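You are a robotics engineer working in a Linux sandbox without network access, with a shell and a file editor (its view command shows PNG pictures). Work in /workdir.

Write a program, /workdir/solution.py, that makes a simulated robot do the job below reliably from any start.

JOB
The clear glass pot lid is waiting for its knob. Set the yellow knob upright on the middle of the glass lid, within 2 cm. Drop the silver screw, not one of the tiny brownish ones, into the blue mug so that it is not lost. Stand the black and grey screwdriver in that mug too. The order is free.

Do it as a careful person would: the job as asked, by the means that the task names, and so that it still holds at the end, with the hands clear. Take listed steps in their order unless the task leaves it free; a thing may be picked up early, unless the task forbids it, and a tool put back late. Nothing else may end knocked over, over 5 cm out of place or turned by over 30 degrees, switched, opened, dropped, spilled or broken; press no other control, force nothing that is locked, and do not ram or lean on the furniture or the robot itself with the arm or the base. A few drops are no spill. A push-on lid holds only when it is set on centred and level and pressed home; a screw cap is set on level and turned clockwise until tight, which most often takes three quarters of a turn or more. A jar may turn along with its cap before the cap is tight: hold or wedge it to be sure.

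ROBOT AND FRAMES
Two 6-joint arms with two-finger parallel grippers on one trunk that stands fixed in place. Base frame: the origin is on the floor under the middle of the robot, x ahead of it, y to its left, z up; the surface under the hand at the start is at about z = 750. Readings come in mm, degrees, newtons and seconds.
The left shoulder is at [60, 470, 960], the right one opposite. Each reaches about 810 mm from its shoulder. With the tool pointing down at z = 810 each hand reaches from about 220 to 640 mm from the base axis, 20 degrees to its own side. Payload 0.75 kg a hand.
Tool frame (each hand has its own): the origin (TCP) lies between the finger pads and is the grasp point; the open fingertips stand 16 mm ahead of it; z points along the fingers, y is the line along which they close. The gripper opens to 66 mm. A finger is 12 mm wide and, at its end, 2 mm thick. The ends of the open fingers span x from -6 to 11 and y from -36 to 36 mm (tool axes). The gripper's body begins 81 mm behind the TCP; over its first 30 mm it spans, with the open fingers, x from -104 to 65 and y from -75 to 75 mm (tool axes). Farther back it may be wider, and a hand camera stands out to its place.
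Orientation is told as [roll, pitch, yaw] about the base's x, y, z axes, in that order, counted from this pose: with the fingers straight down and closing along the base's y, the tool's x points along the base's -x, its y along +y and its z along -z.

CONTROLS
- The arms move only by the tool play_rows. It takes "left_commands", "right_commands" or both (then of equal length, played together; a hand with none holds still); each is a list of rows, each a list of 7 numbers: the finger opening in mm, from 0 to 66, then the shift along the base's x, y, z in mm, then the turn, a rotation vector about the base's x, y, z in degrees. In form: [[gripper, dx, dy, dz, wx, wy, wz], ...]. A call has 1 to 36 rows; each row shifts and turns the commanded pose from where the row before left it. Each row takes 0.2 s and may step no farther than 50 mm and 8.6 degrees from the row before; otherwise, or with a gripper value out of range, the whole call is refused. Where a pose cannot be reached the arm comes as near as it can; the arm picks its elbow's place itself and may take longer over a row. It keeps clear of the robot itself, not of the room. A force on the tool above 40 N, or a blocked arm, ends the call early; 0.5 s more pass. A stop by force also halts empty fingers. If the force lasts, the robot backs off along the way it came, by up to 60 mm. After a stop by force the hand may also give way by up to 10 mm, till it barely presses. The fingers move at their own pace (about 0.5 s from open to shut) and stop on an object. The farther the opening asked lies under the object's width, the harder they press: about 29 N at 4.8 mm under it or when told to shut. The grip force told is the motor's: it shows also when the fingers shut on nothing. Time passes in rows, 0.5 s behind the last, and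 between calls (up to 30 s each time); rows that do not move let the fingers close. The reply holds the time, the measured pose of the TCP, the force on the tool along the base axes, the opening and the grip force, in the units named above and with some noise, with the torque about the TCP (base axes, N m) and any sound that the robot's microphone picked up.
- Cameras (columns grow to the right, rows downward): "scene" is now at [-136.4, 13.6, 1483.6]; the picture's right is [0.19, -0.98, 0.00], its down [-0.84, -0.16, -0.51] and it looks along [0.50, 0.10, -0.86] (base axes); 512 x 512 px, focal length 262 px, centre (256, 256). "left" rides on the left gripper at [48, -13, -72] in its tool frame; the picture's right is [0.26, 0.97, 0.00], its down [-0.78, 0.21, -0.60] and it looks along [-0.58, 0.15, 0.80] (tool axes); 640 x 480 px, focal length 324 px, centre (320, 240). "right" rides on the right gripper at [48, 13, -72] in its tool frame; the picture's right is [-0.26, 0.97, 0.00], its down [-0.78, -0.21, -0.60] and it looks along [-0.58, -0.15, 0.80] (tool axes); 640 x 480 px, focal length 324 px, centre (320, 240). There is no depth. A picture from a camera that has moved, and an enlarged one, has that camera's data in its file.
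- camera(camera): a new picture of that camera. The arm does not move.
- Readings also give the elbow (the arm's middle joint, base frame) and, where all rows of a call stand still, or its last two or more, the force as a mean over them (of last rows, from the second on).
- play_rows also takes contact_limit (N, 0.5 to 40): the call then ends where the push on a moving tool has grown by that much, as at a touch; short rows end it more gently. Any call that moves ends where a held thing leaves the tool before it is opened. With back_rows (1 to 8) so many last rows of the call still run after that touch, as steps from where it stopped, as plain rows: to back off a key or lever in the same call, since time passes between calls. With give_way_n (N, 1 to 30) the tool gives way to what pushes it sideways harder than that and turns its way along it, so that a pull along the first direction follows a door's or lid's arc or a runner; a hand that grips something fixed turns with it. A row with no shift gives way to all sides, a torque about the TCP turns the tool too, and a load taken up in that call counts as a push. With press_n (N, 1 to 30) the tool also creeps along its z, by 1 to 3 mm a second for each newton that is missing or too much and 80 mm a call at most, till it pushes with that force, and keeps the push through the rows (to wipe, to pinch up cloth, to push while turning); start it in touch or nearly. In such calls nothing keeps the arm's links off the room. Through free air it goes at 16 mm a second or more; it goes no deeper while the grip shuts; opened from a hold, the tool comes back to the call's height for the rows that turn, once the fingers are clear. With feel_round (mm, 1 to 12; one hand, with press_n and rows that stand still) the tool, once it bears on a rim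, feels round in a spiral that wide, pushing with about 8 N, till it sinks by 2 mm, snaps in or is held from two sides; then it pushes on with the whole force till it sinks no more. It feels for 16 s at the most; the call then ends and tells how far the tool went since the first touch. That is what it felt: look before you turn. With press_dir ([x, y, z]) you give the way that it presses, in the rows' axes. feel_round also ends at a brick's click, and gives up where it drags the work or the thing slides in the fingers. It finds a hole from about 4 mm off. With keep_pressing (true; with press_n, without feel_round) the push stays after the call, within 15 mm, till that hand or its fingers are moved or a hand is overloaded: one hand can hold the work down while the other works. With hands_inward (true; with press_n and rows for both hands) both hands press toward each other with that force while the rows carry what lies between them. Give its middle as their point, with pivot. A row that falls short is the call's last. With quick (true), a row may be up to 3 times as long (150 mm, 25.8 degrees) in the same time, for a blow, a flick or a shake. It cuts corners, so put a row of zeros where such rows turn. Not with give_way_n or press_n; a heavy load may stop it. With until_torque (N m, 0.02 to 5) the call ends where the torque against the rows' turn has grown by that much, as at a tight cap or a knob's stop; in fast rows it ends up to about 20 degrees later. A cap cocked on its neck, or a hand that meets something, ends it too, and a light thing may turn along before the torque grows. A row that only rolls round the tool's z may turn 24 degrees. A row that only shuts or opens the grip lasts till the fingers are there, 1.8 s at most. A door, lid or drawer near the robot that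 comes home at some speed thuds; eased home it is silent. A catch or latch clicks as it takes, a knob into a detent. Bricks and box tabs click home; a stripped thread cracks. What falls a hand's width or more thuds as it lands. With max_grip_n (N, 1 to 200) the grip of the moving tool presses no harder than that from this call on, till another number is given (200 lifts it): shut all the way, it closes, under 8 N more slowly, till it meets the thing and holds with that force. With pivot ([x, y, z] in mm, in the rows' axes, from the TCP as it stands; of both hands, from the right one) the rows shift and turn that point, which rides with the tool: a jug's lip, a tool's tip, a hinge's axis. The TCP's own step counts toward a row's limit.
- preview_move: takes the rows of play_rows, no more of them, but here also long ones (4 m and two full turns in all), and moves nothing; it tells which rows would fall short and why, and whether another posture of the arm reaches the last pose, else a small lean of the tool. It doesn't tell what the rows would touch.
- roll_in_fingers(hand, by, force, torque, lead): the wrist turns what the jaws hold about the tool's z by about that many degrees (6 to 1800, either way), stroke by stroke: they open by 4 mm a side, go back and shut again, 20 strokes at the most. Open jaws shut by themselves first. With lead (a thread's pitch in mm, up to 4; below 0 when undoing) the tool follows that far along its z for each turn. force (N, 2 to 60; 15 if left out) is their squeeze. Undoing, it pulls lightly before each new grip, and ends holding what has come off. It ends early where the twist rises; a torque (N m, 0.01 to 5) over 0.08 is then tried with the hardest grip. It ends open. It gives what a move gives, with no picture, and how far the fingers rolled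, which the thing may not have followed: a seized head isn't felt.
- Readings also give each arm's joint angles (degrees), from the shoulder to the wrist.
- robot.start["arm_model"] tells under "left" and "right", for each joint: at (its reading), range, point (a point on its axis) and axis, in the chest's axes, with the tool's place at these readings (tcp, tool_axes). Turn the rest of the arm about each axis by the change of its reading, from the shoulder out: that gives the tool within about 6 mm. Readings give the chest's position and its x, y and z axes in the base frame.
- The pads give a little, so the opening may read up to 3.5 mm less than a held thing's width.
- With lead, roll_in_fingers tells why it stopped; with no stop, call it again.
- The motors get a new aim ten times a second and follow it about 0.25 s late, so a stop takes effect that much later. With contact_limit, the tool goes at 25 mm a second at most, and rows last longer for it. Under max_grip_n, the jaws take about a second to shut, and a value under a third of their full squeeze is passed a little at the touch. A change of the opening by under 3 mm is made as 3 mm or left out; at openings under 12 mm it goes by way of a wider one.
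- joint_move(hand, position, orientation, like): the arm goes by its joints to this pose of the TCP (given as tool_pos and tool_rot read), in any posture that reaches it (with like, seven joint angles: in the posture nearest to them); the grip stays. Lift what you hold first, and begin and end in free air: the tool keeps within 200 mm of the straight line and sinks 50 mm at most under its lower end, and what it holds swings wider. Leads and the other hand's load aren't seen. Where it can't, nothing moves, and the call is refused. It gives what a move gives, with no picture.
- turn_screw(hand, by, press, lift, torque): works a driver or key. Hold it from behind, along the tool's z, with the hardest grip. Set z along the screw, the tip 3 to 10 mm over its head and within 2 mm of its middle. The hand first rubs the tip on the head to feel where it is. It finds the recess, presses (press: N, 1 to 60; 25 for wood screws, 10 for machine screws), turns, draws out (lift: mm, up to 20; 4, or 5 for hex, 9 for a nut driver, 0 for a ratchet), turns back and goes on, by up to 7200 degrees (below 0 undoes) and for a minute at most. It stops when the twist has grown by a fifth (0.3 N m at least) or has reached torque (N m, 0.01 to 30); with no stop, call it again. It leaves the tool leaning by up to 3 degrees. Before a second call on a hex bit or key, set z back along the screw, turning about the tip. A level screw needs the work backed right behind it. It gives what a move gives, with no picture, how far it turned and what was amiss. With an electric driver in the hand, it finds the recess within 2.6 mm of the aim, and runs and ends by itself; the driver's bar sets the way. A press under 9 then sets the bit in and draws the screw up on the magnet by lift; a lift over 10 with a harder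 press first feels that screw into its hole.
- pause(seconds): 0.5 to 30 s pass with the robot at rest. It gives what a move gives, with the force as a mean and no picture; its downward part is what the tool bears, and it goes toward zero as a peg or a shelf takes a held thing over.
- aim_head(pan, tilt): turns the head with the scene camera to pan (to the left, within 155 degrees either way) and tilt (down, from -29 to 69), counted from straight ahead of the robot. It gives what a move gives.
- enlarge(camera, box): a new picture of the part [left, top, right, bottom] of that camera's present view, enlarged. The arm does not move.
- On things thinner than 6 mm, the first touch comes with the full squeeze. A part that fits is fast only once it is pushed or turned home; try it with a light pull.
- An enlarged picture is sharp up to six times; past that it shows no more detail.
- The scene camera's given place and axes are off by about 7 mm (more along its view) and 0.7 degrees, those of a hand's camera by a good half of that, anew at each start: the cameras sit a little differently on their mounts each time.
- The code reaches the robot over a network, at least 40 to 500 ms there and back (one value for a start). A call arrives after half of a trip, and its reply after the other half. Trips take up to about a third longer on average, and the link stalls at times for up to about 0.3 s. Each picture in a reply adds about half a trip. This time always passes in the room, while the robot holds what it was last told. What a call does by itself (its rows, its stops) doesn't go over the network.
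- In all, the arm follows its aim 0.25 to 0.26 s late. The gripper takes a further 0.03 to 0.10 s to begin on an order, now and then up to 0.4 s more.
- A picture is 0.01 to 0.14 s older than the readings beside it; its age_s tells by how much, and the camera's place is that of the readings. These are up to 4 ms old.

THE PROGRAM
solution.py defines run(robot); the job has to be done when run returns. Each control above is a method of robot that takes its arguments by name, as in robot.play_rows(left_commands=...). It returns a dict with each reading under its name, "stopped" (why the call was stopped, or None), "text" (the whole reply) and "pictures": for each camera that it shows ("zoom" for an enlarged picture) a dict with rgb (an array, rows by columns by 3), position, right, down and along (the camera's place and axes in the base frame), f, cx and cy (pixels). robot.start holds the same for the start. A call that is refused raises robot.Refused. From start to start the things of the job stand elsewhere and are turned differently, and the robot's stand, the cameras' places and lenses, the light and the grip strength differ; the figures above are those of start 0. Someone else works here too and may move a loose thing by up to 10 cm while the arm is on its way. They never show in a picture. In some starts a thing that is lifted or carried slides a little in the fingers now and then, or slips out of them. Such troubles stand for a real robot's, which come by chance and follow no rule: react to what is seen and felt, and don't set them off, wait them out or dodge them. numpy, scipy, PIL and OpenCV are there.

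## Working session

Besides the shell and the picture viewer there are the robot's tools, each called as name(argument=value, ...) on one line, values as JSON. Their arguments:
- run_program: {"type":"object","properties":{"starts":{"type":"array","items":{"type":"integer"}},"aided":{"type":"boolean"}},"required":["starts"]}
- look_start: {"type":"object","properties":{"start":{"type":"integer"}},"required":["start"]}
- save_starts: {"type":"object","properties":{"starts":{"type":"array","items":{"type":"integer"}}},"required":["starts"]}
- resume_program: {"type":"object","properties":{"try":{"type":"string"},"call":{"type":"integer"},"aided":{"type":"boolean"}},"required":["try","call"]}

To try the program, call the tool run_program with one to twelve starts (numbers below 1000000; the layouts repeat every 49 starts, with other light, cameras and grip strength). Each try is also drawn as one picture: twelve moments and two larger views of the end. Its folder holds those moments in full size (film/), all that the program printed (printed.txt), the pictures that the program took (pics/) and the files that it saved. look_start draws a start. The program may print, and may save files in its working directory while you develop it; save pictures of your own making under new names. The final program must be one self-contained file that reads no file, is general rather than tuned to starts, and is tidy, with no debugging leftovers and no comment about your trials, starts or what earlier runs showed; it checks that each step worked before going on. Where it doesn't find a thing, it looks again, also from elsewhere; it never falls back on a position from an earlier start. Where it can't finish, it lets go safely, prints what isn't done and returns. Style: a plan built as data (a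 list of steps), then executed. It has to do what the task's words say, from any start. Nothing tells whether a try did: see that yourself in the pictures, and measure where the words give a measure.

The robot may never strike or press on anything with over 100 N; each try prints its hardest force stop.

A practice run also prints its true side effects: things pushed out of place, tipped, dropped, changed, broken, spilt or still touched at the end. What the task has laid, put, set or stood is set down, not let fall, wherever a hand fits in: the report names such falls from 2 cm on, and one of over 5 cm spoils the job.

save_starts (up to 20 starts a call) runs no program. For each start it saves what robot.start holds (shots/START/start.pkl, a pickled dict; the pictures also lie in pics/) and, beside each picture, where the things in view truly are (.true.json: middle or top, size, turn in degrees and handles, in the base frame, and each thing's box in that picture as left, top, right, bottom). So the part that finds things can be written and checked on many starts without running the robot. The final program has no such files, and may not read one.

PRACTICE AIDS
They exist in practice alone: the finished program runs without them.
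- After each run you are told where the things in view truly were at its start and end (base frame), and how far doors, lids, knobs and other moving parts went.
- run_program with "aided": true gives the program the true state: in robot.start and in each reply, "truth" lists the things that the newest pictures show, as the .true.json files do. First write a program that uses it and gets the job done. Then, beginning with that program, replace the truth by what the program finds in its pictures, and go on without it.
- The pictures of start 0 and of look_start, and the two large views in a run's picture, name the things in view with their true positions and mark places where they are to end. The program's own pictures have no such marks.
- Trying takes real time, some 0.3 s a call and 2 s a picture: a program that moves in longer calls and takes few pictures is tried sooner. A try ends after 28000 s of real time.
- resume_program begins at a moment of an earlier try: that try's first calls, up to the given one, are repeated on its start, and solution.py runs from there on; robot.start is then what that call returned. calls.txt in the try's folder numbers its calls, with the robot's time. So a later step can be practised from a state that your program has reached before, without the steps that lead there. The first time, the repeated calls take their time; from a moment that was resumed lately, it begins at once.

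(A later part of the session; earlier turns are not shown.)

```bash
cd /workdir && sed -n 1,480p solution.py
```

```text
"""Put the knob on the glass lid, and the silver screw and the screwdriver into the mug.

The head camera surveys the bench, the hand cameras guide the last centimetres, and heights are
found by touch. Lengths are in mm and angles in degrees, in the base frame unless said otherwise.
"""
import re
from contextlib import contextmanager
from dataclasses import dataclass, replace
from functools import partial
from itertools import product

import cv2
import numpy as np
from scipy import ndimage
from scipy.spatial.transform import Rotation

TABLE = 750.0
UP = np.array([0.0, 0.0, 1.0])
FINGERS_DOWN = np.diag([-1.0, 1.0, -1.0])
TIP = 16.0                              # fingertips ahead of the TCP
PINCH = np.array([3.0, 0.0, TIP])       # middle of the fingertips, in tool axes
CAMERA = np.array([48.0, 0.0, -72.0])   # about where the hand's camera sits, in tool axes
WIDE, FULL_SQUEEZE = 66.0, 200.0
TRAVEL = TABLE + 160                    # TCP height that clears everything within reach
BENCH, BENCH_HALF = np.array([470.0, 60.0, TABLE]), np.array([300.0, 520.0])
DECK_FRONT, DECK_TOP = 176.0, 835.0     # the robot's own deck overhangs the bench


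class Trouble(Exception):
    """A step did not work; the plan decides whether to try it again."""


class Gone(Trouble):
    """A close look did not show a thing where it was expected."""


# ---------------------------------------------------------------- geometry

def turn(vector):
    return Rotation.from_rotvec(vector, degrees=True).as_matrix()


def turn_vector(matrix):
    return Rotation.from_matrix(matrix).as_rotvec(degrees=True)


def heading(angle):
    return np.array([np.cos(np.radians(angle)), np.sin(np.radians(angle)), 0.0])


def bearing(vector):
    return np.degrees(np.arctan2(vector[1], vector[0]))


def at_height(point, z):
    return np.array([point[0], point[1], z], float)


def flat_distance(a, b):
    return float(np.hypot(a[0] - b[0], a[1] - b[1]))


def wrapped(angle):
    return (angle + 180) % 360 - 180


def tool_frame(yaw, pitch=0.0, roll=0.0):
    """Fingers down, then leant forward by pitch and to the left by roll, then turned by yaw."""
    return Rotation.from_euler("ZXY", [yaw, roll, -pitch], degrees=True).as_matrix() @ FINGERS_DOWN


# ---------------------------------------------------------------- arms

def eased(count):
    return (1 - np.cos(np.linspace(0, np.pi, count + 1)[1:])) / 2


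class Chain:
    """Kinematics of one arm, from the model that the robot gives at the start."""

    MOVING = [0, 1, 3, 4, 5, 6]
    MIN_ELBOW, EASY_ELBOW = 30.0, 44.0      # with a straighter elbow, friction reads as a large force

    def __init__(self, start, name):
        model = start["arm_model"][name]
        chest = np.array(start["chest position"])
        self.zero = np.array(model["at"])[self.MOVING]
        self.points = np.array(model["point"])[self.MOVING] + chest
        self.axes = np.array(model["axis"])[self.MOVING]
        self.axes /= np.linalg.norm(self.axes, axis=1, keepdims=True)
        self.low, self.high = np.array(model["range"])[self.MOVING].T + [[4.0], [-4.0]]
        self.low[2] = self.MIN_ELBOW
        self.tcp = np.array(model["tcp"]) + chest
        self.frame = Rotation.from_matrix(np.array(model["tool_axes"]).T).as_matrix()
        self.shoulder = self.points[1]

    def links(self, joints):
        """The tool's pose, and each joint's axis and a point on it."""
        rot, shift, axes, points = np.eye(3), np.zeros(3), [], []
        for axis, point, step in zip(self.axes, self.points, turn(self.axes * (joints - self.zero)[:, None])):
            axes.append(rot @ axis)
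            points.append(rot @ point + shift)
            shift = shift + rot @ (point - step @ point)
            rot = rot @ step
        return rot @ self.tcp + shift, rot @ self.frame, np.array(axes), np.array(points)

    def pose(self, joints):
        return self.links(joints)[:2]

    def solve(self, pos, rot, seed):
        """The joint angles near the seed that give this pose, or None."""
        joints = np.array(seed, float)
        for _ in range(40):
            p, r, axes, points = self.links(joints)
            error = np.r_[pos - p, 3 * turn_vector(rot @ r.T)]
            if np.abs(error).max() < 0.03:
                return joints
            jac = np.vstack([np.radians(np.cross(axes, p - points)).T, 3 * axes.T])
            step = np.linalg.solve(jac.T @ jac + 1e-3 * np.eye(6), jac.T @ error)
            joints += step * min(1.0, 25 / np.abs(step).max())
        return None

    def posture(self, pos, rot):
        """Elbow-up joint angles within the limits for this pose, or None."""
        wrist = pos - rot[:, 2] * np.linalg.norm(self.tcp - self.points[4])
        if np.linalg.norm(wrist - self.shoulder) > 600:
            return None
        azimuth = bearing(wrist - self.shoulder)
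        seed = np.array([azimuth * self.axes[0, 2], 15, 90, 0, 70, 0])
        twist = turn_vector(self.pose(seed)[1].T @ rot)[2]
        seed[5] = twist * np.sign(self.axes[5] @ self.frame[:, 2])
        joints = self.solve(pos, rot, seed)
        if joints is None:
            return None
        joints = wrapped(joints)
        return joints if self.allows(joints) else None

    def line(self, joints, pos, rot, pace):
        """The joint track of a straight move that starts and ends softly, or None."""
        start, start_rot = self.pose(joints)
        shift, spin = pos - start, turn_vector(rot @ start_rot.T)
        track = []
        for part in eased(int(1.5 * max(np.linalg.norm(shift) / pace, np.linalg.norm(spin) / 7)) + 1):
            joints = self.solve(start + part * shift, turn(part * spin) @ start_rot, joints)
            if joints is None:
                return None
            track.append(joints)
        return track

    def allows(self, joints):
        return bool(np.all(joints > self.low) and np.all(joints < self.high))

    def limited(self, joints):
        return np.clip(joints, self.low, self.high)


class Arm:
    """One arm. Its joints are soft, so every command leads each joint by its friction and sag."""

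    FRICTION = np.array([0.16, 1.1, 0.3, 0.12, 0.12, 0.25])
    BLOCKED = 20.0      # a miss that friction and sag do not explain
    BORNE = 7.0         # an upward force, in N, that friction does not explain

    def __init__(self, robot, name):
        self.robot, self.name = robot, name
        self.chain = Chain(robot.start, name)
        self.home = at_height(self.chain.shoulder, TABLE + 250) + [190, 0, 0]
        self.aim = None
        self.grip, self.squeeze = WIDE, FULL_SQUEEZE
        self.forget_leads()
        self.read(robot.start)

    def forget_leads(self):
        """Go back to the plain leads; refined ones hold only near the posture where they were learnt."""
        self.lead = {1: self.FRICTION.copy(), -1: -self.FRICTION}

    @property
    def parked(self):
        return flat_distance(self.pos, self.home) < 25

    @property
    def feeling_step(self):
        """The step with which to feel for things; the arm is stiffer near its shoulder."""
        return np.clip(flat_distance(self.pos, self.chain.shoulder) / 190, 1, 2.3)

    def read(self, reply):
        self.pos = np.array(reply[self.name + "_tool_pos"])
        angles = reply[self.name + "_tool_rot"]
        self.rot = Rotation.from_euler("xyz", angles, degrees=True).as_matrix() @ FINGERS_DOWN
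        self.force = np.array(reply[self.name + "_force"])
        self.width = reply[self.name + "_width"]
        read = np.array(reply[self.name + "_joint angles"])[Chain.MOVING]
        fine = self.chain.solve(self.pos, self.rot, read)
        self.joints = fine if fine is not None and np.abs(fine - read).max() < 0.5 else read

    def command_for(self, joints, way):
        """The pose to command so that joints moving this way (-1 to 1 each) stop at these angles."""
        reach = flat_distance(self.chain.pose(joints)[0], self.chain.shoulder)
        sag = np.array([0, -0.0026 * reach, -0.4, 0, 0, 0])
        lead = (self.lead[1] * (1 + way) + self.lead[-1] * (1 - way)) / 2
        return self.chain.pose(joints + sag + lead)

    def anchor(self):
        """Make the commanded pose known; it is unknown at the start and after a call that ends early."""
        pos, rot = self.command_for(self.chain.limited(self.joints), np.zeros(6))
        angles = Rotation.from_matrix(rot @ FINGERS_DOWN).as_euler("xyz", degrees=True)
        self.read(self.robot.joint_move(hand=self.name, position=pos.tolist(), orientation=angles.tolist(),
                                        like=np.insert(self.joints, 2, 0).tolist()))
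        self.aim = pos, rot

    def play(self, poses):
        """Command these poses in turn, as far as the arm reaches them."""
        rows, (pos, rot) = [], self.aim
        for next_pos, next_rot in poses:
            shift, spin = next_pos - pos, turn_vector(next_rot @ rot.T)
            parts = int(max(np.linalg.norm(shift) / 49, np.linalg.norm(spin) / 8.4)) + 1
            rows += [np.r_[self.grip, shift / parts, spin / parts].tolist()] * parts
            pos, rot = next_pos, next_rot
        self.aim = None
        for first in range(0, len(rows), 36):
            reply = self.robot.play_rows(**{self.name + "_commands": rows[first:first + 36]},
                                         max_grip_n=self.squeeze if self.grip == 0 else FULL_SQUEEZE)
            self.read(reply)
            if reply["stopped"]:
                raise Trouble(f"the {self.name} arm was stopped: {reply['stopped']}")
            if f"{self.name} hand out of reach" in reply["text"]:
                return self.anchor()
        self.aim = pos, rot

    def follow(self, track, free=True):
        """Move along a track of joint angles, and ease off at its end so that nothing creeps.

        A move through free air must arrive, and what it misses by refines the leads."""
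        if self.aim is None:
            self.anchor()
        poses, way, before = [], np.zeros(6), self.joints
        for joints in track:
            moved = np.abs(joints - before) > 0.04
            way = np.where(moved, np.sign(joints - before), way)
            before = np.where(moved, joints, before)
            poses.append(self.command_for(joints, way))
        self.play(poses + [poses[-1], self.command_for(track[-1], np.zeros(6))])
        if not free:
            return
        if np.linalg.norm(self.chain.pose(track[-1])[0] - self.pos) > self.BLOCKED:
            self.follow([self.joints], free=False)
            raise Trouble(f"something is in the {self.name} arm's way")
        miss = np.clip(track[-1] - self.joints, -0.6, 0.6) * (way != 0) * (self.force[2] < self.BORNE)
        for sign, lead in self.lead.items():
            lead += miss * np.where(way == sign, 0.45, 0.3)
            np.clip(lead, sign * self.FRICTION - 0.7, sign * self.FRICTION + 0.7, out=lead)

    def may_take(self, postures):
        """Whether the robot, which keeps its arms off its own body, would let the arm take these in turn."""
        lead_in = [self.joints + part / 8 * (postures[0] - self.joints) for part in range(1, 8)]
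        poses = [self.aim or (self.pos, self.rot)] + [self.chain.pose(joints) for joints in lead_in + postures]
        rows = [np.r_[self.grip, to[0] - at[0], turn_vector(to[1] @ at[1].T)].tolist()
                for at, to in zip(poses, poses[1:])]
        reply = self.robot.preview_move(**{self.name + "_commands": rows})
        short_rows = reply.get(self.name + " hand would fall short", "").partition("(")[0]
        return all(int(row) <= len(lead_in) for row in re.findall(r"\d+", short_rows))

    def line(self, pos, rot, pace):
        track = self.chain.line(self.joints, pos, rot, pace)
        if track is None:
            raise Trouble(f"the {self.name} arm cannot follow a line to {pos.round()}")
        return track

    def travel(self, pos, rot):
        goal = self.chain.posture(pos, rot)
        if goal is None:
            raise Trouble(f"the {self.name} arm cannot reach {pos.round()}")
        self.take_posture(goal)

    def take_posture(self, goal):
        """A long, straight move in which the wrist turns the way that its limits allow."""
        shift, change = self.chain.pose(goal)[0] - self.pos, goal - self.joints
        count = int(1.5 * max(np.linalg.norm(shift) / 40, np.abs(change).max() / 7)) + 1
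        track = []
        for part in eased(count):
            joints = self.joints + part * change
            straight = self.chain.solve(self.pos + part * shift, self.chain.pose(joints)[1], joints)
            track.append(straight if straight is not None and np.abs(straight - joints).max() < 25 else joints)
        self.forget_leads()
        self.follow(track)

    def go(self, pos, rot=None, pace=30.0, within=None):
        """Move straight to a pose; with `within`, correct until the TCP is that near to it or is held up."""
        rot = self.rot if rot is None else rot
        for _ in range(6):
            self.follow(self.line(pos, rot, pace))
            if within is None or np.linalg.norm(self.pos - pos) < within or self.force[2] > self.BORNE:
                break

        if self.aim is None:
            self.anchor()
        self.grip = float(opening)
        self.play([self.aim] * 3)

    def bear_down(self):
        """Press lightly on what is under the fingers, so that they stay on it as they shut."""
        joints = self.line(self.pos - self.feeling_step / 2 * UP, self.rot, 30)[-1]
        way = np.sign(joints - self.joints) * (np.abs(joints - self.joints) > 0.04)
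        self.play([self.command_for(joints, way)] * 2)

    def pinch(self, squeeze):
        self.squeeze = squeeze
        self.set_grip(0)
        self.follow([self.joints], free=False)

    def rise(self, z):
        """Lift the TCP to a height, drawing it toward the shoulder as far as keeps the elbow bent,
        and letting the tool turn where the wrist would meet its stop."""
        if self.pos[2] > z - 5:
            return
        inward = heading(bearing(self.chain.shoulder - self.pos))
        bend = np.clip(self.joints[2], Chain.MIN_ELBOW + 3, Chain.EASY_ELBOW)
        for pull in range(0, 150, 5):
            goal = at_height(self.pos, z) + pull * inward
            joints = self.chain.solve(goal, self.rot, self.joints)
            if joints is not None and joints[2] > bend:
                break
        self.go(goal, self.rot if joints is None else self.chain.pose(self.chain.limited(joints))[1])

    def park(self):
        """Go to the side, out of the head camera's way."""
        if not self.parked:
            self.rise(TABLE + 250)
            self.travel(self.home, tool_frame(0))

    def touch_down(self, depth):
        """Sink in small steps until something holds the hand up, then take the load off it."""
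        start, rot, step, heights = self.pos, self.rot, self.feeling_step, [np.inf, self.pos[2]]
        for sunk in np.arange(step, depth, step):
            self.follow(self.line(start - sunk * UP, rot, 30), free=False)
            heights.append(self.pos[2])
            stalled = self.pos[2] - (start[2] - sunk) > 2.8 * step and heights[-3] - heights[-1] < 0.45 * step
            if stalled or self.force[2] > 2 * self.BORNE:
                return self.follow([self.joints], free=False)
        raise Trouble(f"the {self.name} hand felt nothing under it")


# ---------------------------------------------------------------- pictures

def ramp(value, zero, one):
    return np.clip((value - zero) / (one - zero), 0, 1).astype(np.float32)


def blur(image, sigma):
    return cv2.GaussianBlur(np.asarray(image, np.float32), (0, 0), max(sigma, 0.3))


def disc(radius):
    return cv2.getStructuringElement(cv2.MORPH_ELLIPSE, (2 * round(radius) + 1,) * 2)


def grown(mask, radius):
    return cv2.dilate(mask.astype(np.uint8), disc(radius)) > 0


@dataclass
class Picture:
    """An image with its pinhole camera. `axes` holds right, down and along as rows; `free` is
    true where the robot itself does not block the view."""

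    rgb: np.ndarray
    position: np.ndarray
    axes: np.ndarray
    focal: float
    centre: np.ndarray
    free: np.ndarray = None

    @classmethod
    def of(cls, shot):
        axes = np.array([shot["right"], shot["down"], shot["along"]])
        return cls(shot["rgb"], np.array(shot["position"]), axes, shot["f"], np.array([shot["cx"], shot["cy"]]))

    def in_frame(self, origin, rot):
        """The same picture, with its camera told in another frame."""
        return replace(self, position=(self.position - origin) @ rot, axes=self.axes @ rot)

    def project(self, points):
        local = (np.asarray(points) - self.position) @ self.axes.T
        return self.centre + self.focal * local[..., :2] / np.maximum(local[..., 2:], 1e-3)

    def on_plane(self, point, normal):
        """Where each pixel's ray meets a plane."""
        rows, columns = np.indices(self.rgb.shape[:2]) + 0.5
        rays = (np.dstack([columns, rows]) - self.centre) / self.focal @ self.axes[:2] + self.axes[2]
        return self.position + rays * ((point - self.position) @ normal / (rays @ normal))[..., None]

    def cast(self, points, z):
        """Slide points along their lines of sight to a height."""
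        rays = points - self.position
        return self.position + rays * (z - self.position[2]) / rays[..., 2:]

    def sample(self, points, image):
        """An image's values at a 2-D array of points in space; zero where they are out of view."""
        pixels = np.clip(self.project(points) - 0.5, -9, 9999).astype(np.float32)
        return cv2.remap(np.asarray(image, np.float32), pixels, None, cv2.INTER_LINEAR)


@dataclass
class Find:
    """Where a thing was seen, which way its axis points, how well it matched (1 is perfect), and
    what share of its outline was in view."""

    point: np.ndarray
    axis: np.ndarray
    score: float
    in_view: float = 1.0

    def if_fits(self, fit, in_view):
        """Itself, if enough of the outline was in view and that part matched well; else None."""
        return self if self.in_view >= in_view and self.score >= fit * self.in_view else None


class Overhead:
    """Part of a picture redrawn from straight above, to scale at one height, with its colours sorted."""

    def __init__(self, picture, centre, half, step):
        self.picture, self.centre, self.step = picture, np.array(centre, float), step
        ticks = [np.arange(-int(h / step), int(h / step) + 1) * step for h in np.broadcast_to(half, 2)]
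        self.points = self.centre + np.stack(np.meshgrid(*ticks, [0.0], indexing="ij"), -1)[:, :, 0]
        pixels_per_step = step * picture.focal / np.linalg.norm(self.centre - picture.position)
        self.rgb = picture.sample(self.points, blur(picture.rgb, max(0.7, 0.4 * pixels_per_step)))
        self.seen = picture.sample(self.points, picture.free) > 0.99
        red, green, blue = np.moveaxis(self.rgb, -1, 0)
        self.warmth = (red - blue) / (red + blue + 8)
        rich = ramp((green - blue) / (red + 8), 0.33, 0.43) * ramp(self.warmth, 0.2, 0.4) * ramp(green - blue, 20, 45)
        hue = (green - blue) / np.maximum(red - blue, 8)
        glaring = ramp(hue, 0.45, 0.52) * ramp(self.warmth, 0.16, 0.26) * ramp(green - blue, 38, 52)
        self.yellow = np.maximum(rich, glaring)
        wooden = self.seen & (self.warmth > 0.3) & (self.yellow == 0)
        self.wood = float(np.median(self.warmth[wooden])) if wooden.sum() > 50 else 0.55
        self.blue = ramp(self.warmth, -0.15, -0.3)
        self.grey = ramp(self.warmth / self.wood, 0.75, 0.45) - self.blue

    def away(self, point):
        return np.linalg.norm((self.points - point)[..., :2], axis=-1)

    def around(self, values, size):
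        """The median of values from 0 to 1 over a square of this size about each point."""
        coarse = np.uint8(255 * np.clip(values[::4, ::4], 0, 1))
        return cv2.resize(cv2.medianBlur(coarse, int(size / self.step / 8) * 2 + 1), values.shape[::-1]) / 255

    def outline(self, profile, axis, point, margin=0):
        """The silhouette of a turned solid, as a mask with `point` at its middle."""
        across = np.linalg.svd(axis[None])[2][1:]
        angles = np.linspace(0, 2 * np.pi, 48, endpoint=False)
        circle = np.c_[np.cos(angles), np.sin(angles)] @ across
        rings = np.array([point + along * axis + radius * circle for along, radius in profile])
        cells = (self.picture.cast(rings, point[2]) - point)[..., 1::-1] / self.step
        half = (np.abs(cells).max((0, 1)) + margin).astype(int) + 1
        mask = np.zeros(2 * half[::-1] + 1, np.uint8)
        fine = cv2.resize(mask, None, fx=3, fy=3)
        for pair in zip(cells, cells[1:]):
            corners = np.round(3 * (np.vstack(pair) + half) + 1).astype(np.int32)
            cv2.fillConvexPoly(fine, cv2.convexHull(corners), 255)
        return cv2.resize(fine, mask.shape[::-1], interpolation=cv2.INTER_AREA).astype(np.float32) / 255

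    def match(self, colour, profile, axes, softness, scales=(1,), reach=np.inf):
        """The place and axis at which a turned solid's outline best fits the edges of a colour."""
        sigma = softness / self.step
        edges = (colour - blur(colour * self.seen, sigma) / (blur(self.seen, sigma) + 1e-3)) * self.seen
        allowed = self.away(self.centre) <= reach
        finds = []
        for axis, scale in product(axes, scales):
            mask = self.outline(np.array(profile) * scale, axis, self.centre, margin=3 * sigma)
            ideal = mask - blur(mask, sigma)
            kernel = blur(ideal, sigma / 4)
            scores = cv2.filter2D(edges, -1, kernel / (kernel * ideal).sum(), borderType=cv2.BORDER_CONSTANT)
            cell = np.unravel_index(np.argmax(scores * allowed), scores.shape)
            finds.append((scores[cell], cell, axis, kernel * ideal))
        score, cell, axis, weights = max(finds, key=lambda find: find[0])
        in_view = cv2.filter2D(np.float32(self.seen), -1, weights / weights.sum(), borderType=cv2.BORDER_CONSTANT)
        return Find(self.points[cell], axis, float(score), float(in_view[cell]))

    def blobs(self, mask):
```

```bash
cd /workdir && sed -n 480,940p solution.py
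```

```text
    def blobs(self, mask):
        """Each connected patch of a mask, as (window into the view, patch within the window)."""
        labels, _ = ndimage.label(mask & self.seen)
        pad = int(8 / self.step) + 1
        for index, box in enumerate(ndimage.find_objects(labels), 1):
            window = tuple(slice(max(side.start - pad, 0), side.stop + pad) for side in box)
            yield window, labels[window] == index


# ---------------------------------------------------------------- finding the things
# A profile lists (distance along the axis, radius). Each finder takes a picture, the middle of
# the area to search and its half size, and returns a Find or None.

KNOB = [(-3, 26), (3, 25)]
LID = [(0, 79.5), (1, 79.5)]
MUG_MOUTH = [(-0.5, 39.5), (0, 39.5)]
MUG_BOTTOM = [(-0.5, 33), (0, 33)]
SCREW = [(-1.8, 2.4), (-0.3, 3.9), (1.4, 3.9), (1.5, 1.9), (11.5, 1.9), (13.3, 1.1)]
BUTT = 144.0
DRIVER = [(along - BUTT, radius) for along, radius in [
    (0, 7), (5, 12), (20, 14), (45, 14), (66, 12), (82, 10), (88, 10), (99, 13), (105, 12.5),
    (109, 8), (109.1, 2.8), (218, 2.8), (225, 0.8)]]
SCALES = np.arange(0.92, 1.11, 0.02)
LID_TOP = TABLE + 22
MUG_TOP, MUG_FLOOR = TABLE + 95, TABLE + 6


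def level_axes(middle, span, step):
    return [heading(middle + offset) for offset in np.arange(-span, span + 0.1, step)]


def find_knob(picture, near, half, foot=TABLE):
    """The knob's disc; the axis runs along its ridge."""
    view = Overhead(picture, at_height(near, foot + 3), half, 1.0)
    yellow = view.yellow.copy()
    for window, patch in view.blobs(yellow > 0.7):
        if patch.sum() > 3800:
            yellow[window][grown(patch, 4)] = 0
    knob = view.match(yellow, KNOB, [UP], 5, SCALES).if_fits(0.5, 0.3)
    if not knob:
        return None
    top = Overhead(picture, knob.point + 14 * UP, 24, 0.4)
    inner = (top.away(knob.point) < 17) & ~grown(~top.seen | (blur(top.yellow, 4) < 0.3), 3)
    slopes = np.stack(np.gradient(blur(top.rgb, 1.5), axis=(0, 1)), -1)[inner].reshape(-1, 2)
    slopes = slopes / np.sqrt(np.linalg.norm(slopes, axis=1, keepdims=True) + 0.5)
    knob.axis = np.r_[np.linalg.eigh(slopes.T @ slopes)[1][:, 0], 0]
    return knob


def find_lid(picture, near, half, scales=SCALES):
    """The glass makes the wood under it paler than the wood next to it."""
    view = Overhead(picture, at_height(near, TABLE + 2), half, 1.5)
    view.seen &= ~grown(view.yellow > 0.5, 3)
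    wood = np.clip(cv2.dilate(blur(view.warmth * view.seen, 2), disc(15)), 0.4 * view.wood, view.wood)
    return view.match(ramp(view.warmth / wood, 0.9, 0.55), LID, [UP], 8, scales).if_fits(0.55, 0.18)


def find_mug(picture, near, half):
    """The middle of the mug's mouth: a pale disc edged with blue."""
    view = Overhead(picture, at_height(near, MUG_TOP), half, 1.0)
    by_blue = ndimage.distance_transform_edt(view.blue < 0.5) < 85
    return view.match(view.grey * by_blue, MUG_MOUTH, [UP], 6, SCALES).if_fits(0.5, 0.3)


def find_driver(picture, near, half):
    """The lying screwdriver, by the place on its shaft where it is gripped; the axis points to its tip."""
    wide = Overhead(picture, at_height(near, TABLE + 12), np.add(half, 100), 3.0)
    rough = wide.match(wide.grey, DRIVER, level_axes(0, 180, 4), 9)
    close = Overhead(picture, rough.point, 160, 1.0)
    return close.match(close.grey, DRIVER, level_axes(bearing(rough.axis), 5, 1), 4, reach=20).if_fits(0.55, 0.4)


def find_held_driver(picture, backdrop, grip, axis, hinge):
    """The screwdriver in the fingers, which may have let it swing about the line along which they close.

    `backdrop` is the same scene without it: where that is grey too, the change in brightness counts."""
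    view, behind = (Overhead(shown, grip, 260, 1.5) for shown in (picture, backdrop))
    change = ramp(np.abs(np.log((view.rgb.mean(-1) + 8) / (behind.rgb.mean(-1) + 8))), 0.2, 0.4)
    colour = view.grey * np.where(grown(behind.grey > 0.4, 1), change, 1)
    axes = [turn(hinge * angle) @ axis for angle in range(-24, 49, 2)]
    return view.match(colour, DRIVER, axes, 5, reach=45).if_fits(0.3, 0.5)


def speck_in_mug(picture, mug):
    """How much brighter the brightest speck on the mug's dark floor is than what surrounds it."""
    view = Overhead(picture, at_height(mug.point, MUG_FLOOR + 4), 55, 0.5)
    light = blur(np.log(view.rgb.mean(-1) + 8), 1)
    view.seen &= np.linalg.norm((picture.cast(view.points, MUG_TOP) - mug.point)[..., :2], axis=-1) < 33
    middle = view.match(-light, MUG_BOTTOM, [UP], 2, SCALES, reach=15).point
    floor = ~grown(~view.seen, 4) & (view.away(middle) < 30)
    around = cv2.dilate(cv2.erode(np.where(floor, light, light.max()), disc(10)), disc(10))
    return float(blur((light - around) * floor, 2.5).max())


def change_in_mouth(before, after):
    """How much the shading in the mug's mouth differs between two surveys; zero unless both show it."""
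    shadings = []
    for picture in (before, after):
        mug = find_mug(picture, BENCH, BENCH_HALF)
        if not mug:
            return 0.0
        view = Overhead(picture, mug.point, 33, 0.5)
        shadings.append(blur(np.log(view.rgb.mean(-1) + 8), 2)[disc(66) > 0])
    return float(np.std(shadings[1] - shadings[0]))


def screw_spots(picture, near, half):
    """Small grey patches that lie free on the wood, the most silvery first."""
    view = Overhead(picture, at_height(near, TABLE + 7), half, 0.7)
    paleness = 1 - view.warmth / np.maximum(view.around(view.warmth, 30), 0.8 * view.wood)
    wooden = view.seen & (paleness < 0.25) & (view.yellow < 0.5)
    spots = []
    for window, patch in view.blobs(paleness > 0.35):
        amount = np.minimum(paleness[window][patch], 1).sum() * view.step ** 2
        if 8 < amount < 110 and view.blue[window][patch].mean() < 0.1:
            ring = grown(patch, 6 / view.step) & ~grown(patch, 2 / view.step)
            if wooden[window][ring].mean() > 0.7 and view.seen[window][grown(patch, 2)].all():
                spots.append(Find(view.points[window][patch].mean(0), UP, float(amount)))
    return sorted(spots, key=lambda spot: -spot.score)


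def silvery(view):
    """What is paler than the wood next to it or, where glare pales the wood too, lighter or darker."""
    light, wood = (view.rgb.mean(-1) + 8) / 263, view.around(view.warmth, 21)
    contrast = np.abs(np.log(light / np.maximum(view.around(light, 21), 0.01)))
    pale = ramp(view.warmth / np.maximum(wood, 0.15), 0.8, 0.5)
    return np.maximum(pale, ramp(contrast, 0.2, 0.5) * ramp(wood, 0.35, 0.2)) * (1 - view.blue)


def screw_stances(picture, spot):
    """The screw's head from close by, were it standing on its tip, on its head, or lying.

    The axis points from the head to the tip."""
    lying = [0.986 * axis - 0.167 * UP for axis in level_axes(0, 180, 10)]
    views = [Overhead(picture, picture.cast(spot, TABLE + height), 28, 0.25) for height in (13.3, 1.8, 3.8)]
    return [view.match(silvery(view), SCREW, axes, 1.5, reach=16) for view, axes in zip(views, ([-UP], [UP], lying))]


def find_screw(picture, near, half, doubted=()):
    """The silver screw, not at one of the doubted places; the brownish ones make much fainter spots."""
    spots = (spot for spot in screw_spots(picture, near, half) if spot.score > 30)
    return next((spot for spot in spots if all(flat_distance(spot.point, place) > 12 for place in doubted)), None)


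def find_screw_closely(picture, near, half):
    """The silver screw by its outline, in a hand camera's picture."""
    finds = [find for spot in screw_spots(picture, near, half)[:4] for find in screw_stances(picture, spot.point)
             if find.score > max(0.44, 19 / spot.score)]
    return max(finds, key=lambda find: find.score, default=None)


class ScrewFollower:
    """A finder that keeps to a screw already found, and judges its stance from all pictures together."""

    def __init__(self):
        self.evidence = np.zeros(3)

    def __call__(self, picture, near, half=None):
        finds = screw_stances(picture, near)
        self.evidence += [find.score for find in finds]
        return finds[np.argmax(self.evidence)].if_fits(0.3, 0.5)


def fingertip_corners(view, fingers):
    """The inner corner of each wide open fingertip that is next to the camera, from their mask, or None."""
    labels, _ = ndimage.label(ndimage.binary_opening(fingers, iterations=2))
    corners = []
    for side in (1, -1):
        sizes = np.bincount(labels[side * view.points[..., 1] > WIDE / 2], minlength=2)
        finger = view.points[labels == 1 + np.argmax(sizes[1:])] * [1, side, 1]
        if not len(finger):
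            return None
        front = finger[np.argmax(finger[:, 0] - 0.3 * finger[:, 1]), 0]
        corners.append([front, side * finger[finger[:, 0] > front - 5, 1].min(), TIP])
    return np.array(corners)


# ---------------------------------------------------------------- cameras and free space

def gripper_points(opening):
    """Points on the outside of the fingers, the rail, the camera and its bracket, in tool axes."""
    points = []
    for back in range(0, 97, 12):
        depth, outer = 6 + 0.2 * back, min(opening / 2 + 2 + 0.45 * back, 75)
        points += product([PINCH[0] - depth, PINCH[0] + depth], [-outer, outer], [TIP - back])
    points += product([-30, 30], [-75, -40, 40, 75], [-78, -110])
    points += product([-104, -70], [-30, 0, 30], [-81, -110])
    points += product([35, 68], [-34, 0, 34], [-60, -110])
    return np.array(points, float)


class Eyes:
    """The head camera and the two hand cameras."""

    TILE_FOCAL = 1150

    def __init__(self, robot):
        self.robot = robot
        robot.aim_head(pan=5, tilt=52)
        self.whole = Picture.of(robot.camera(camera="scene")["pictures"]["scene"])
        self.mount_errors = {}

    def head(self, centre, half):
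        """A sharp picture of an area, stitched from enlargements."""
        corners = [centre + np.r_[half * np.array(signs), 0] for signs in product([-1, 1], repeat=2)]
        size = np.array(self.whole.rgb.shape[1::-1])
        pixels = np.clip(self.whole.project(corners), 0, size)
        low, high = pixels.min(0), pixels.max(0)
        side = round(size[0] * self.whole.focal / self.TILE_FOCAL)
        count = np.clip(np.ceil((high - low) / side - 0.25), 1, size // side).astype(int)
        left, top = np.clip((low + high - count * side) // 2, 0, size - count * side).astype(int).tolist()
        tiles = [[self.robot.enlarge(camera="scene", box=[x, y, x + side, y + side])["pictures"]["zoom"]
                  for x in range(left, left + count[0] * side, side)]
                 for y in range(top, top + count[1] * side, side)]
        picture = Picture.of(tiles[0][0])
        picture.rgb = np.vstack([np.hstack([tile["rgb"] for tile in row]) for row in tiles])
        picture.free = picture.on_plane(DECK_TOP * UP, UP)[..., 0] > DECK_FRONT
        return picture

    def hand(self, arm):
        """A picture from a hand, with its fingers masked out once its camera's true place is known."""
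        shot = Picture.of(self.robot.camera(camera=arm.name)["pictures"][arm.name])
        if arm not in self.mount_errors:
            return replace(shot, free=np.ones(shot.rgb.shape[:2], bool))
        shot.position = shot.position + arm.rot @ self.mount_errors[arm]
        x, y, _ = np.moveaxis(shot.in_frame(arm.pos, arm.rot).on_plane(TIP * UP, UP), -1, 0)
        outward = np.abs(y) - arm.width / 2
        between = (outward < -1.5) & (arm.width > 16)
        return replace(shot, free=between | (x > PINCH[0] + 6.5 - 0.2 * np.maximum(outward, 0)))

    def calibrate(self, arm, pictures):
        """Learn a hand camera's true place from the fingertips: they stay grey while the background changes."""
        fingers, error = True, np.zeros(3)
        for count, picture in enumerate(pictures, 1):
            local = picture.in_frame(arm.pos, arm.rot)
            view = Overhead(local, TIP * UP, [28, WIDE / 2 + 30], 0.25)
            fingers = fingers & (view.grey > 0.5)
            if count < 3 or (corners := fingertip_corners(view, fingers)) is None:
                continue
            askew, gap, _ = corners[0] - corners[1]
            if abs(askew) < 2.6 and abs(gap - arm.width) < 14:
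                error = PINCH + [5, 0, 0] - arm.width / gap * (corners.mean(0) - local.position) - local.position
                break
        self.mount_errors[arm] = error


class Room:
    """How far each point over the bench is from anything, judged from one head picture.

    Whatever is not wood is taken to be as tall as its outline allows, except for the lid with
    its knob, and for `cleared`: circles (middle, radius) around what is to be gripped."""

    STEP, TALLEST = 4.0, 105

    def __init__(self, picture, lid, cleared):
        view = Overhead(picture, BENCH, BENCH_HALF + 120, self.STEP)
        taken = (view.grey + view.blue + view.yellow) * view.seen > 0.4
        ceiling = np.full(taken.shape, self.TALLEST)
        if lid:
            ceiling = np.where(view.away(lid.point) < 92, 6 + 44 * ramp(view.away(lid.point), 85, 30), ceiling)
        for middle, radius in cleared:
            ceiling[view.away(middle) < radius] = 0
        self.origin = view.points[0, 0]
        column, layers = np.ones_like(taken), []
        for height in np.arange(0, self.TALLEST + 60, self.STEP):
            cells = self.cells(picture.cast(view.points + height * UP, TABLE), taken.shape)
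            column = column & taken[cells] & (height < ceiling)
            layers.append(column)
        self.distance = ndimage.distance_transform_edt(~np.dstack(layers)) * self.STEP

    def align(self, surveyed, seen):
        """Shift the room so that a thing of the survey lies where a hand has seen it."""
        self.origin = self.origin + at_height(seen.point - surveyed.point, 0)

    def cells(self, points, shape):
        index = np.round((points - self.origin) / self.STEP).astype(int)
        return tuple(np.clip(index[..., k], 0, length - 1) for k, length in enumerate(shape))

    def clearance(self, points):
        deck = np.linalg.norm(np.maximum(points[..., ::2] - [DECK_FRONT, DECK_TOP], 0), axis=-1)
        return np.minimum(self.distance[self.cells(points, self.distance.shape)], deck)

    def crowding(self, pos, rot, opening):
        """A cost that grows as the gripper in this pose comes near things."""
        gaps = self.clearance(pos + gripper_points(opening) @ rot.T)
        return float(12 * (ramp(gaps, 24, 0) ** 2).sum())


# ---------------------------------------------------------------- skills that the steps share

YAWS = range(-180, 180, 15)
EMPTY = 0.6     # the pads give, so fingers that read wider than this may still hold something
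# Room to spare (in the arm's reach, toward the robot's body), as wanted and at the least, for a place known from
# the head's camera or from the hand's. Whether a thing lies too near the body is left to the hand's look.
SURVEYED = [(42, -12), (14, -12)]
SEEN = [(15, 10), (5, 3)]
# Where a hand searches from: degrees from straight ahead toward the middle, and distance from its shoulder.
SEARCH = [(0, 190), (40, 220), (62, 340), (68, 470), (50, 540), (48, 430), (30, 340), (0, 330), (8, 470), (30, 510)]


@dataclass
class Load:
    """What a hand holds: where and how it was taken, where it is to go, and its place in tool axes."""

    arm: Arm
    pos: np.ndarray
    angles: tuple
    lifted: np.ndarray      # the joint angles at the top of the lift
    target: Find
    offset: np.ndarray


class Job:
    def __init__(self, robot):
        self.arms = [Arm(robot, "left"), Arm(robot, "right")]
        self.eyes = Eyes(robot)
        self.refusal = robot.Refused
        self.picture = self.first_picture = None
        self.ready = False
        self.load = None
        self.approaches, self.failed_approaches = [], []
        self.doubted_spots = []

    @contextmanager
    def allowing_setbacks(self):
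        """Report what goes wrong and carry on; the approach that led to it is shunned from then on."""
        self.approaches = []
        try:
            yield
        except (Trouble, self.refusal) as setback:
            print(f"Setback: {setback}.")
            self.failed_approaches += self.approaches[-1:]

    def survey(self):
        for arm in self.arms:
            arm.park()
        for arm in self.arms:
            if arm not in self.eyes.mount_errors:
                self.eyes.calibrate(arm, (picture for picture, _ in self.sweep(arm, 270)))
                arm.park()
        self.picture = self.eyes.head(BENCH, BENCH_HALF)
        self.first_picture = self.first_picture or self.picture

    def sweep(self, arm, height):
        """Pictures of the bench from a hand, one after another, each with the middle of what it shows."""
        for angle, reach in SEARCH:
            yaw, arm.grip = -angle * np.sign(arm.chain.shoulder[1]), WIDE
            spot = at_height(arm.chain.shoulder + reach * heading(yaw), TABLE + height)
            arm.rise(spot[2])
            arm.travel(spot, tool_frame(yaw, 0 if reach < 450 else 15))
            yield self.eyes.hand(arm), spot + 80 * heading(yaw)

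    def locate(self, finder, what, closely=None):
        """Find a thing in the last survey; failing that, search the bench with the hands' cameras.

        A small thing has a finder of its own for that, and is sought from lower down."""
        find = finder(self.picture, BENCH, BENCH_HALF)
        for arm in self.arms:
            if not find:
                views = self.sweep(arm, 165 if closely else 270)
                find = next(filter(None, ((closely or finder)(*view, 200) for view in views)), None)
                arm.park()
        if not find:
            raise Trouble(f"the {what} is nowhere to be seen")
        return find

    def nearest_arm(self, point):
        return min(self.arms, key=lambda arm: flat_distance(arm.chain.shoulder, point))

    def room(self, *cleared):
        return Room(self.picture, find_lid(self.picture, BENCH, BENCH_HALF), cleared)

    def choose(self, arm, pos, choices, cost, slack, hover=TRAVEL):
        """The cheapest (cost, angles) with which the arm can bring the TCP down onto a place, or None.

        The arm should have `slack` to spare; doing with the least costs more."""
        azimuth = bearing(pos - arm.chain.shoulder)
        shunned = [yaw for place, yaw in self.failed_approaches if flat_distance(place, pos) < 60]
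        ranked = []
        for angles in choices:
            price = cost(angles) + (wrapped(angles[0] - azimuth) / 90) ** 2
            price += sum(4 for yaw in shunned if abs(wrapped(angles[0] - yaw)) < 25)
            ranked += [(price, slack[0], angles), (price + 30, slack[1], angles)]
        for price, (outward, inward), angles in sorted(ranked):
            far, near = (descent(arm, point, tool_frame(*angles), hover)
                         for point in (pos + outward * heading(azimuth), pos - [inward, 0, 5]))
            if far and near and arm.may_take(near):
                return price, angles
        return None

    def home_in(self, arm, finder, what, find, angles, heights, aside=0):
        """Look at a thing from each height in turn, and return where it is by the arm's own readings.

        The hand keeps the thing `aside` by that much toward its camera. If the thing has been moved,
        a loaded hand follows it; an empty one must plan its grasp anew."""
        self.approaches.append((find.point, angles[0]))
        arm.rise(min(heights[0], TRAVEL))
        rot, move, allowed = tool_frame(*angles), arm.travel, 55
        for height in heights:
            for _ in range(3 if self.load else 1):
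                move(look_from(find.point - aside * rot[:, 0], rot, height), rot)
                self.check_load()
                before, find = find, finder(self.eyes.hand(arm), find.point, 170 if self.load else 80)
                if not find or flat_distance(find.point, before.point) < allowed:
                    break
            if not find or flat_distance(find.point, before.point) >= allowed:
                raise Gone(f"the {what} is not where it was")
            move, allowed = arm.go, 20
        return find

    def take(self, arm, what, find, target, widths, angles, carried_at, squeeze=FULL_SQUEEZE):
        """Shut the fingers on a thing, make sure that it is between them, and lift it."""
        arm.pinch(squeeze)
        if not widths[0] < arm.width < widths[1]:
            raise Trouble(f"the fingers missed the {what}")
        offset = (find.point - arm.pos) @ arm.rot * [1, 0, 1]
        self.load = Load(arm, arm.pos, angles, arm.joints, target, offset)
        arm.go(arm.pos + 25 * UP, pace=8)
        self.load.lifted = arm.joints
        self.check_load()
        arm.rise(carried_at)
        self.load.lifted = arm.joints

    def check_load(self):
        if self.load and self.load.arm.width < EMPTY:
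            self.load = None
            raise Trouble("the load slipped out of the fingers")

    def release(self, opening):
        self.check_load()
        self.load.arm.set_grip(opening)
        self.load = None

    def lay_down(self, pos, rot):
        """Lower the load until it rests, let go, and draw the hand back."""
        arm = self.load.arm
        arm.go(pos + 28 * UP, rot)
        arm.go(pos + 12 * UP, rot, pace=10, within=3)
        self.check_load()
        arm.touch_down(45)
        self.release(arm.width + 20)
        arm.go(arm.pos - 40 * arm.rot[:, 2], pace=12)

    def put_back(self, as_last_resort):
        """Set the load down where it was taken from or, as a last resort, right under the hand."""
        load, arm = self.load, self.load.arm
        arm.set_grip(0)
        self.check_load()
        if as_last_resort:
            arm.touch_down(arm.pos[2] - TABLE + 20)
            return self.release(WIDE)
        arm.rise(arm.chain.pose(load.lifted)[0][2])
        arm.take_posture(load.lifted)
        self.lay_down(load.pos, tool_frame(*load.angles))

    def start_afresh(self):
        """Get both hands empty and clear of the bench, and survey it; `ready` tells whether that worked."""
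        self.ready = False
        for attempt in range(6):
            with self.allowing_setbacks():
                if self.load:
```

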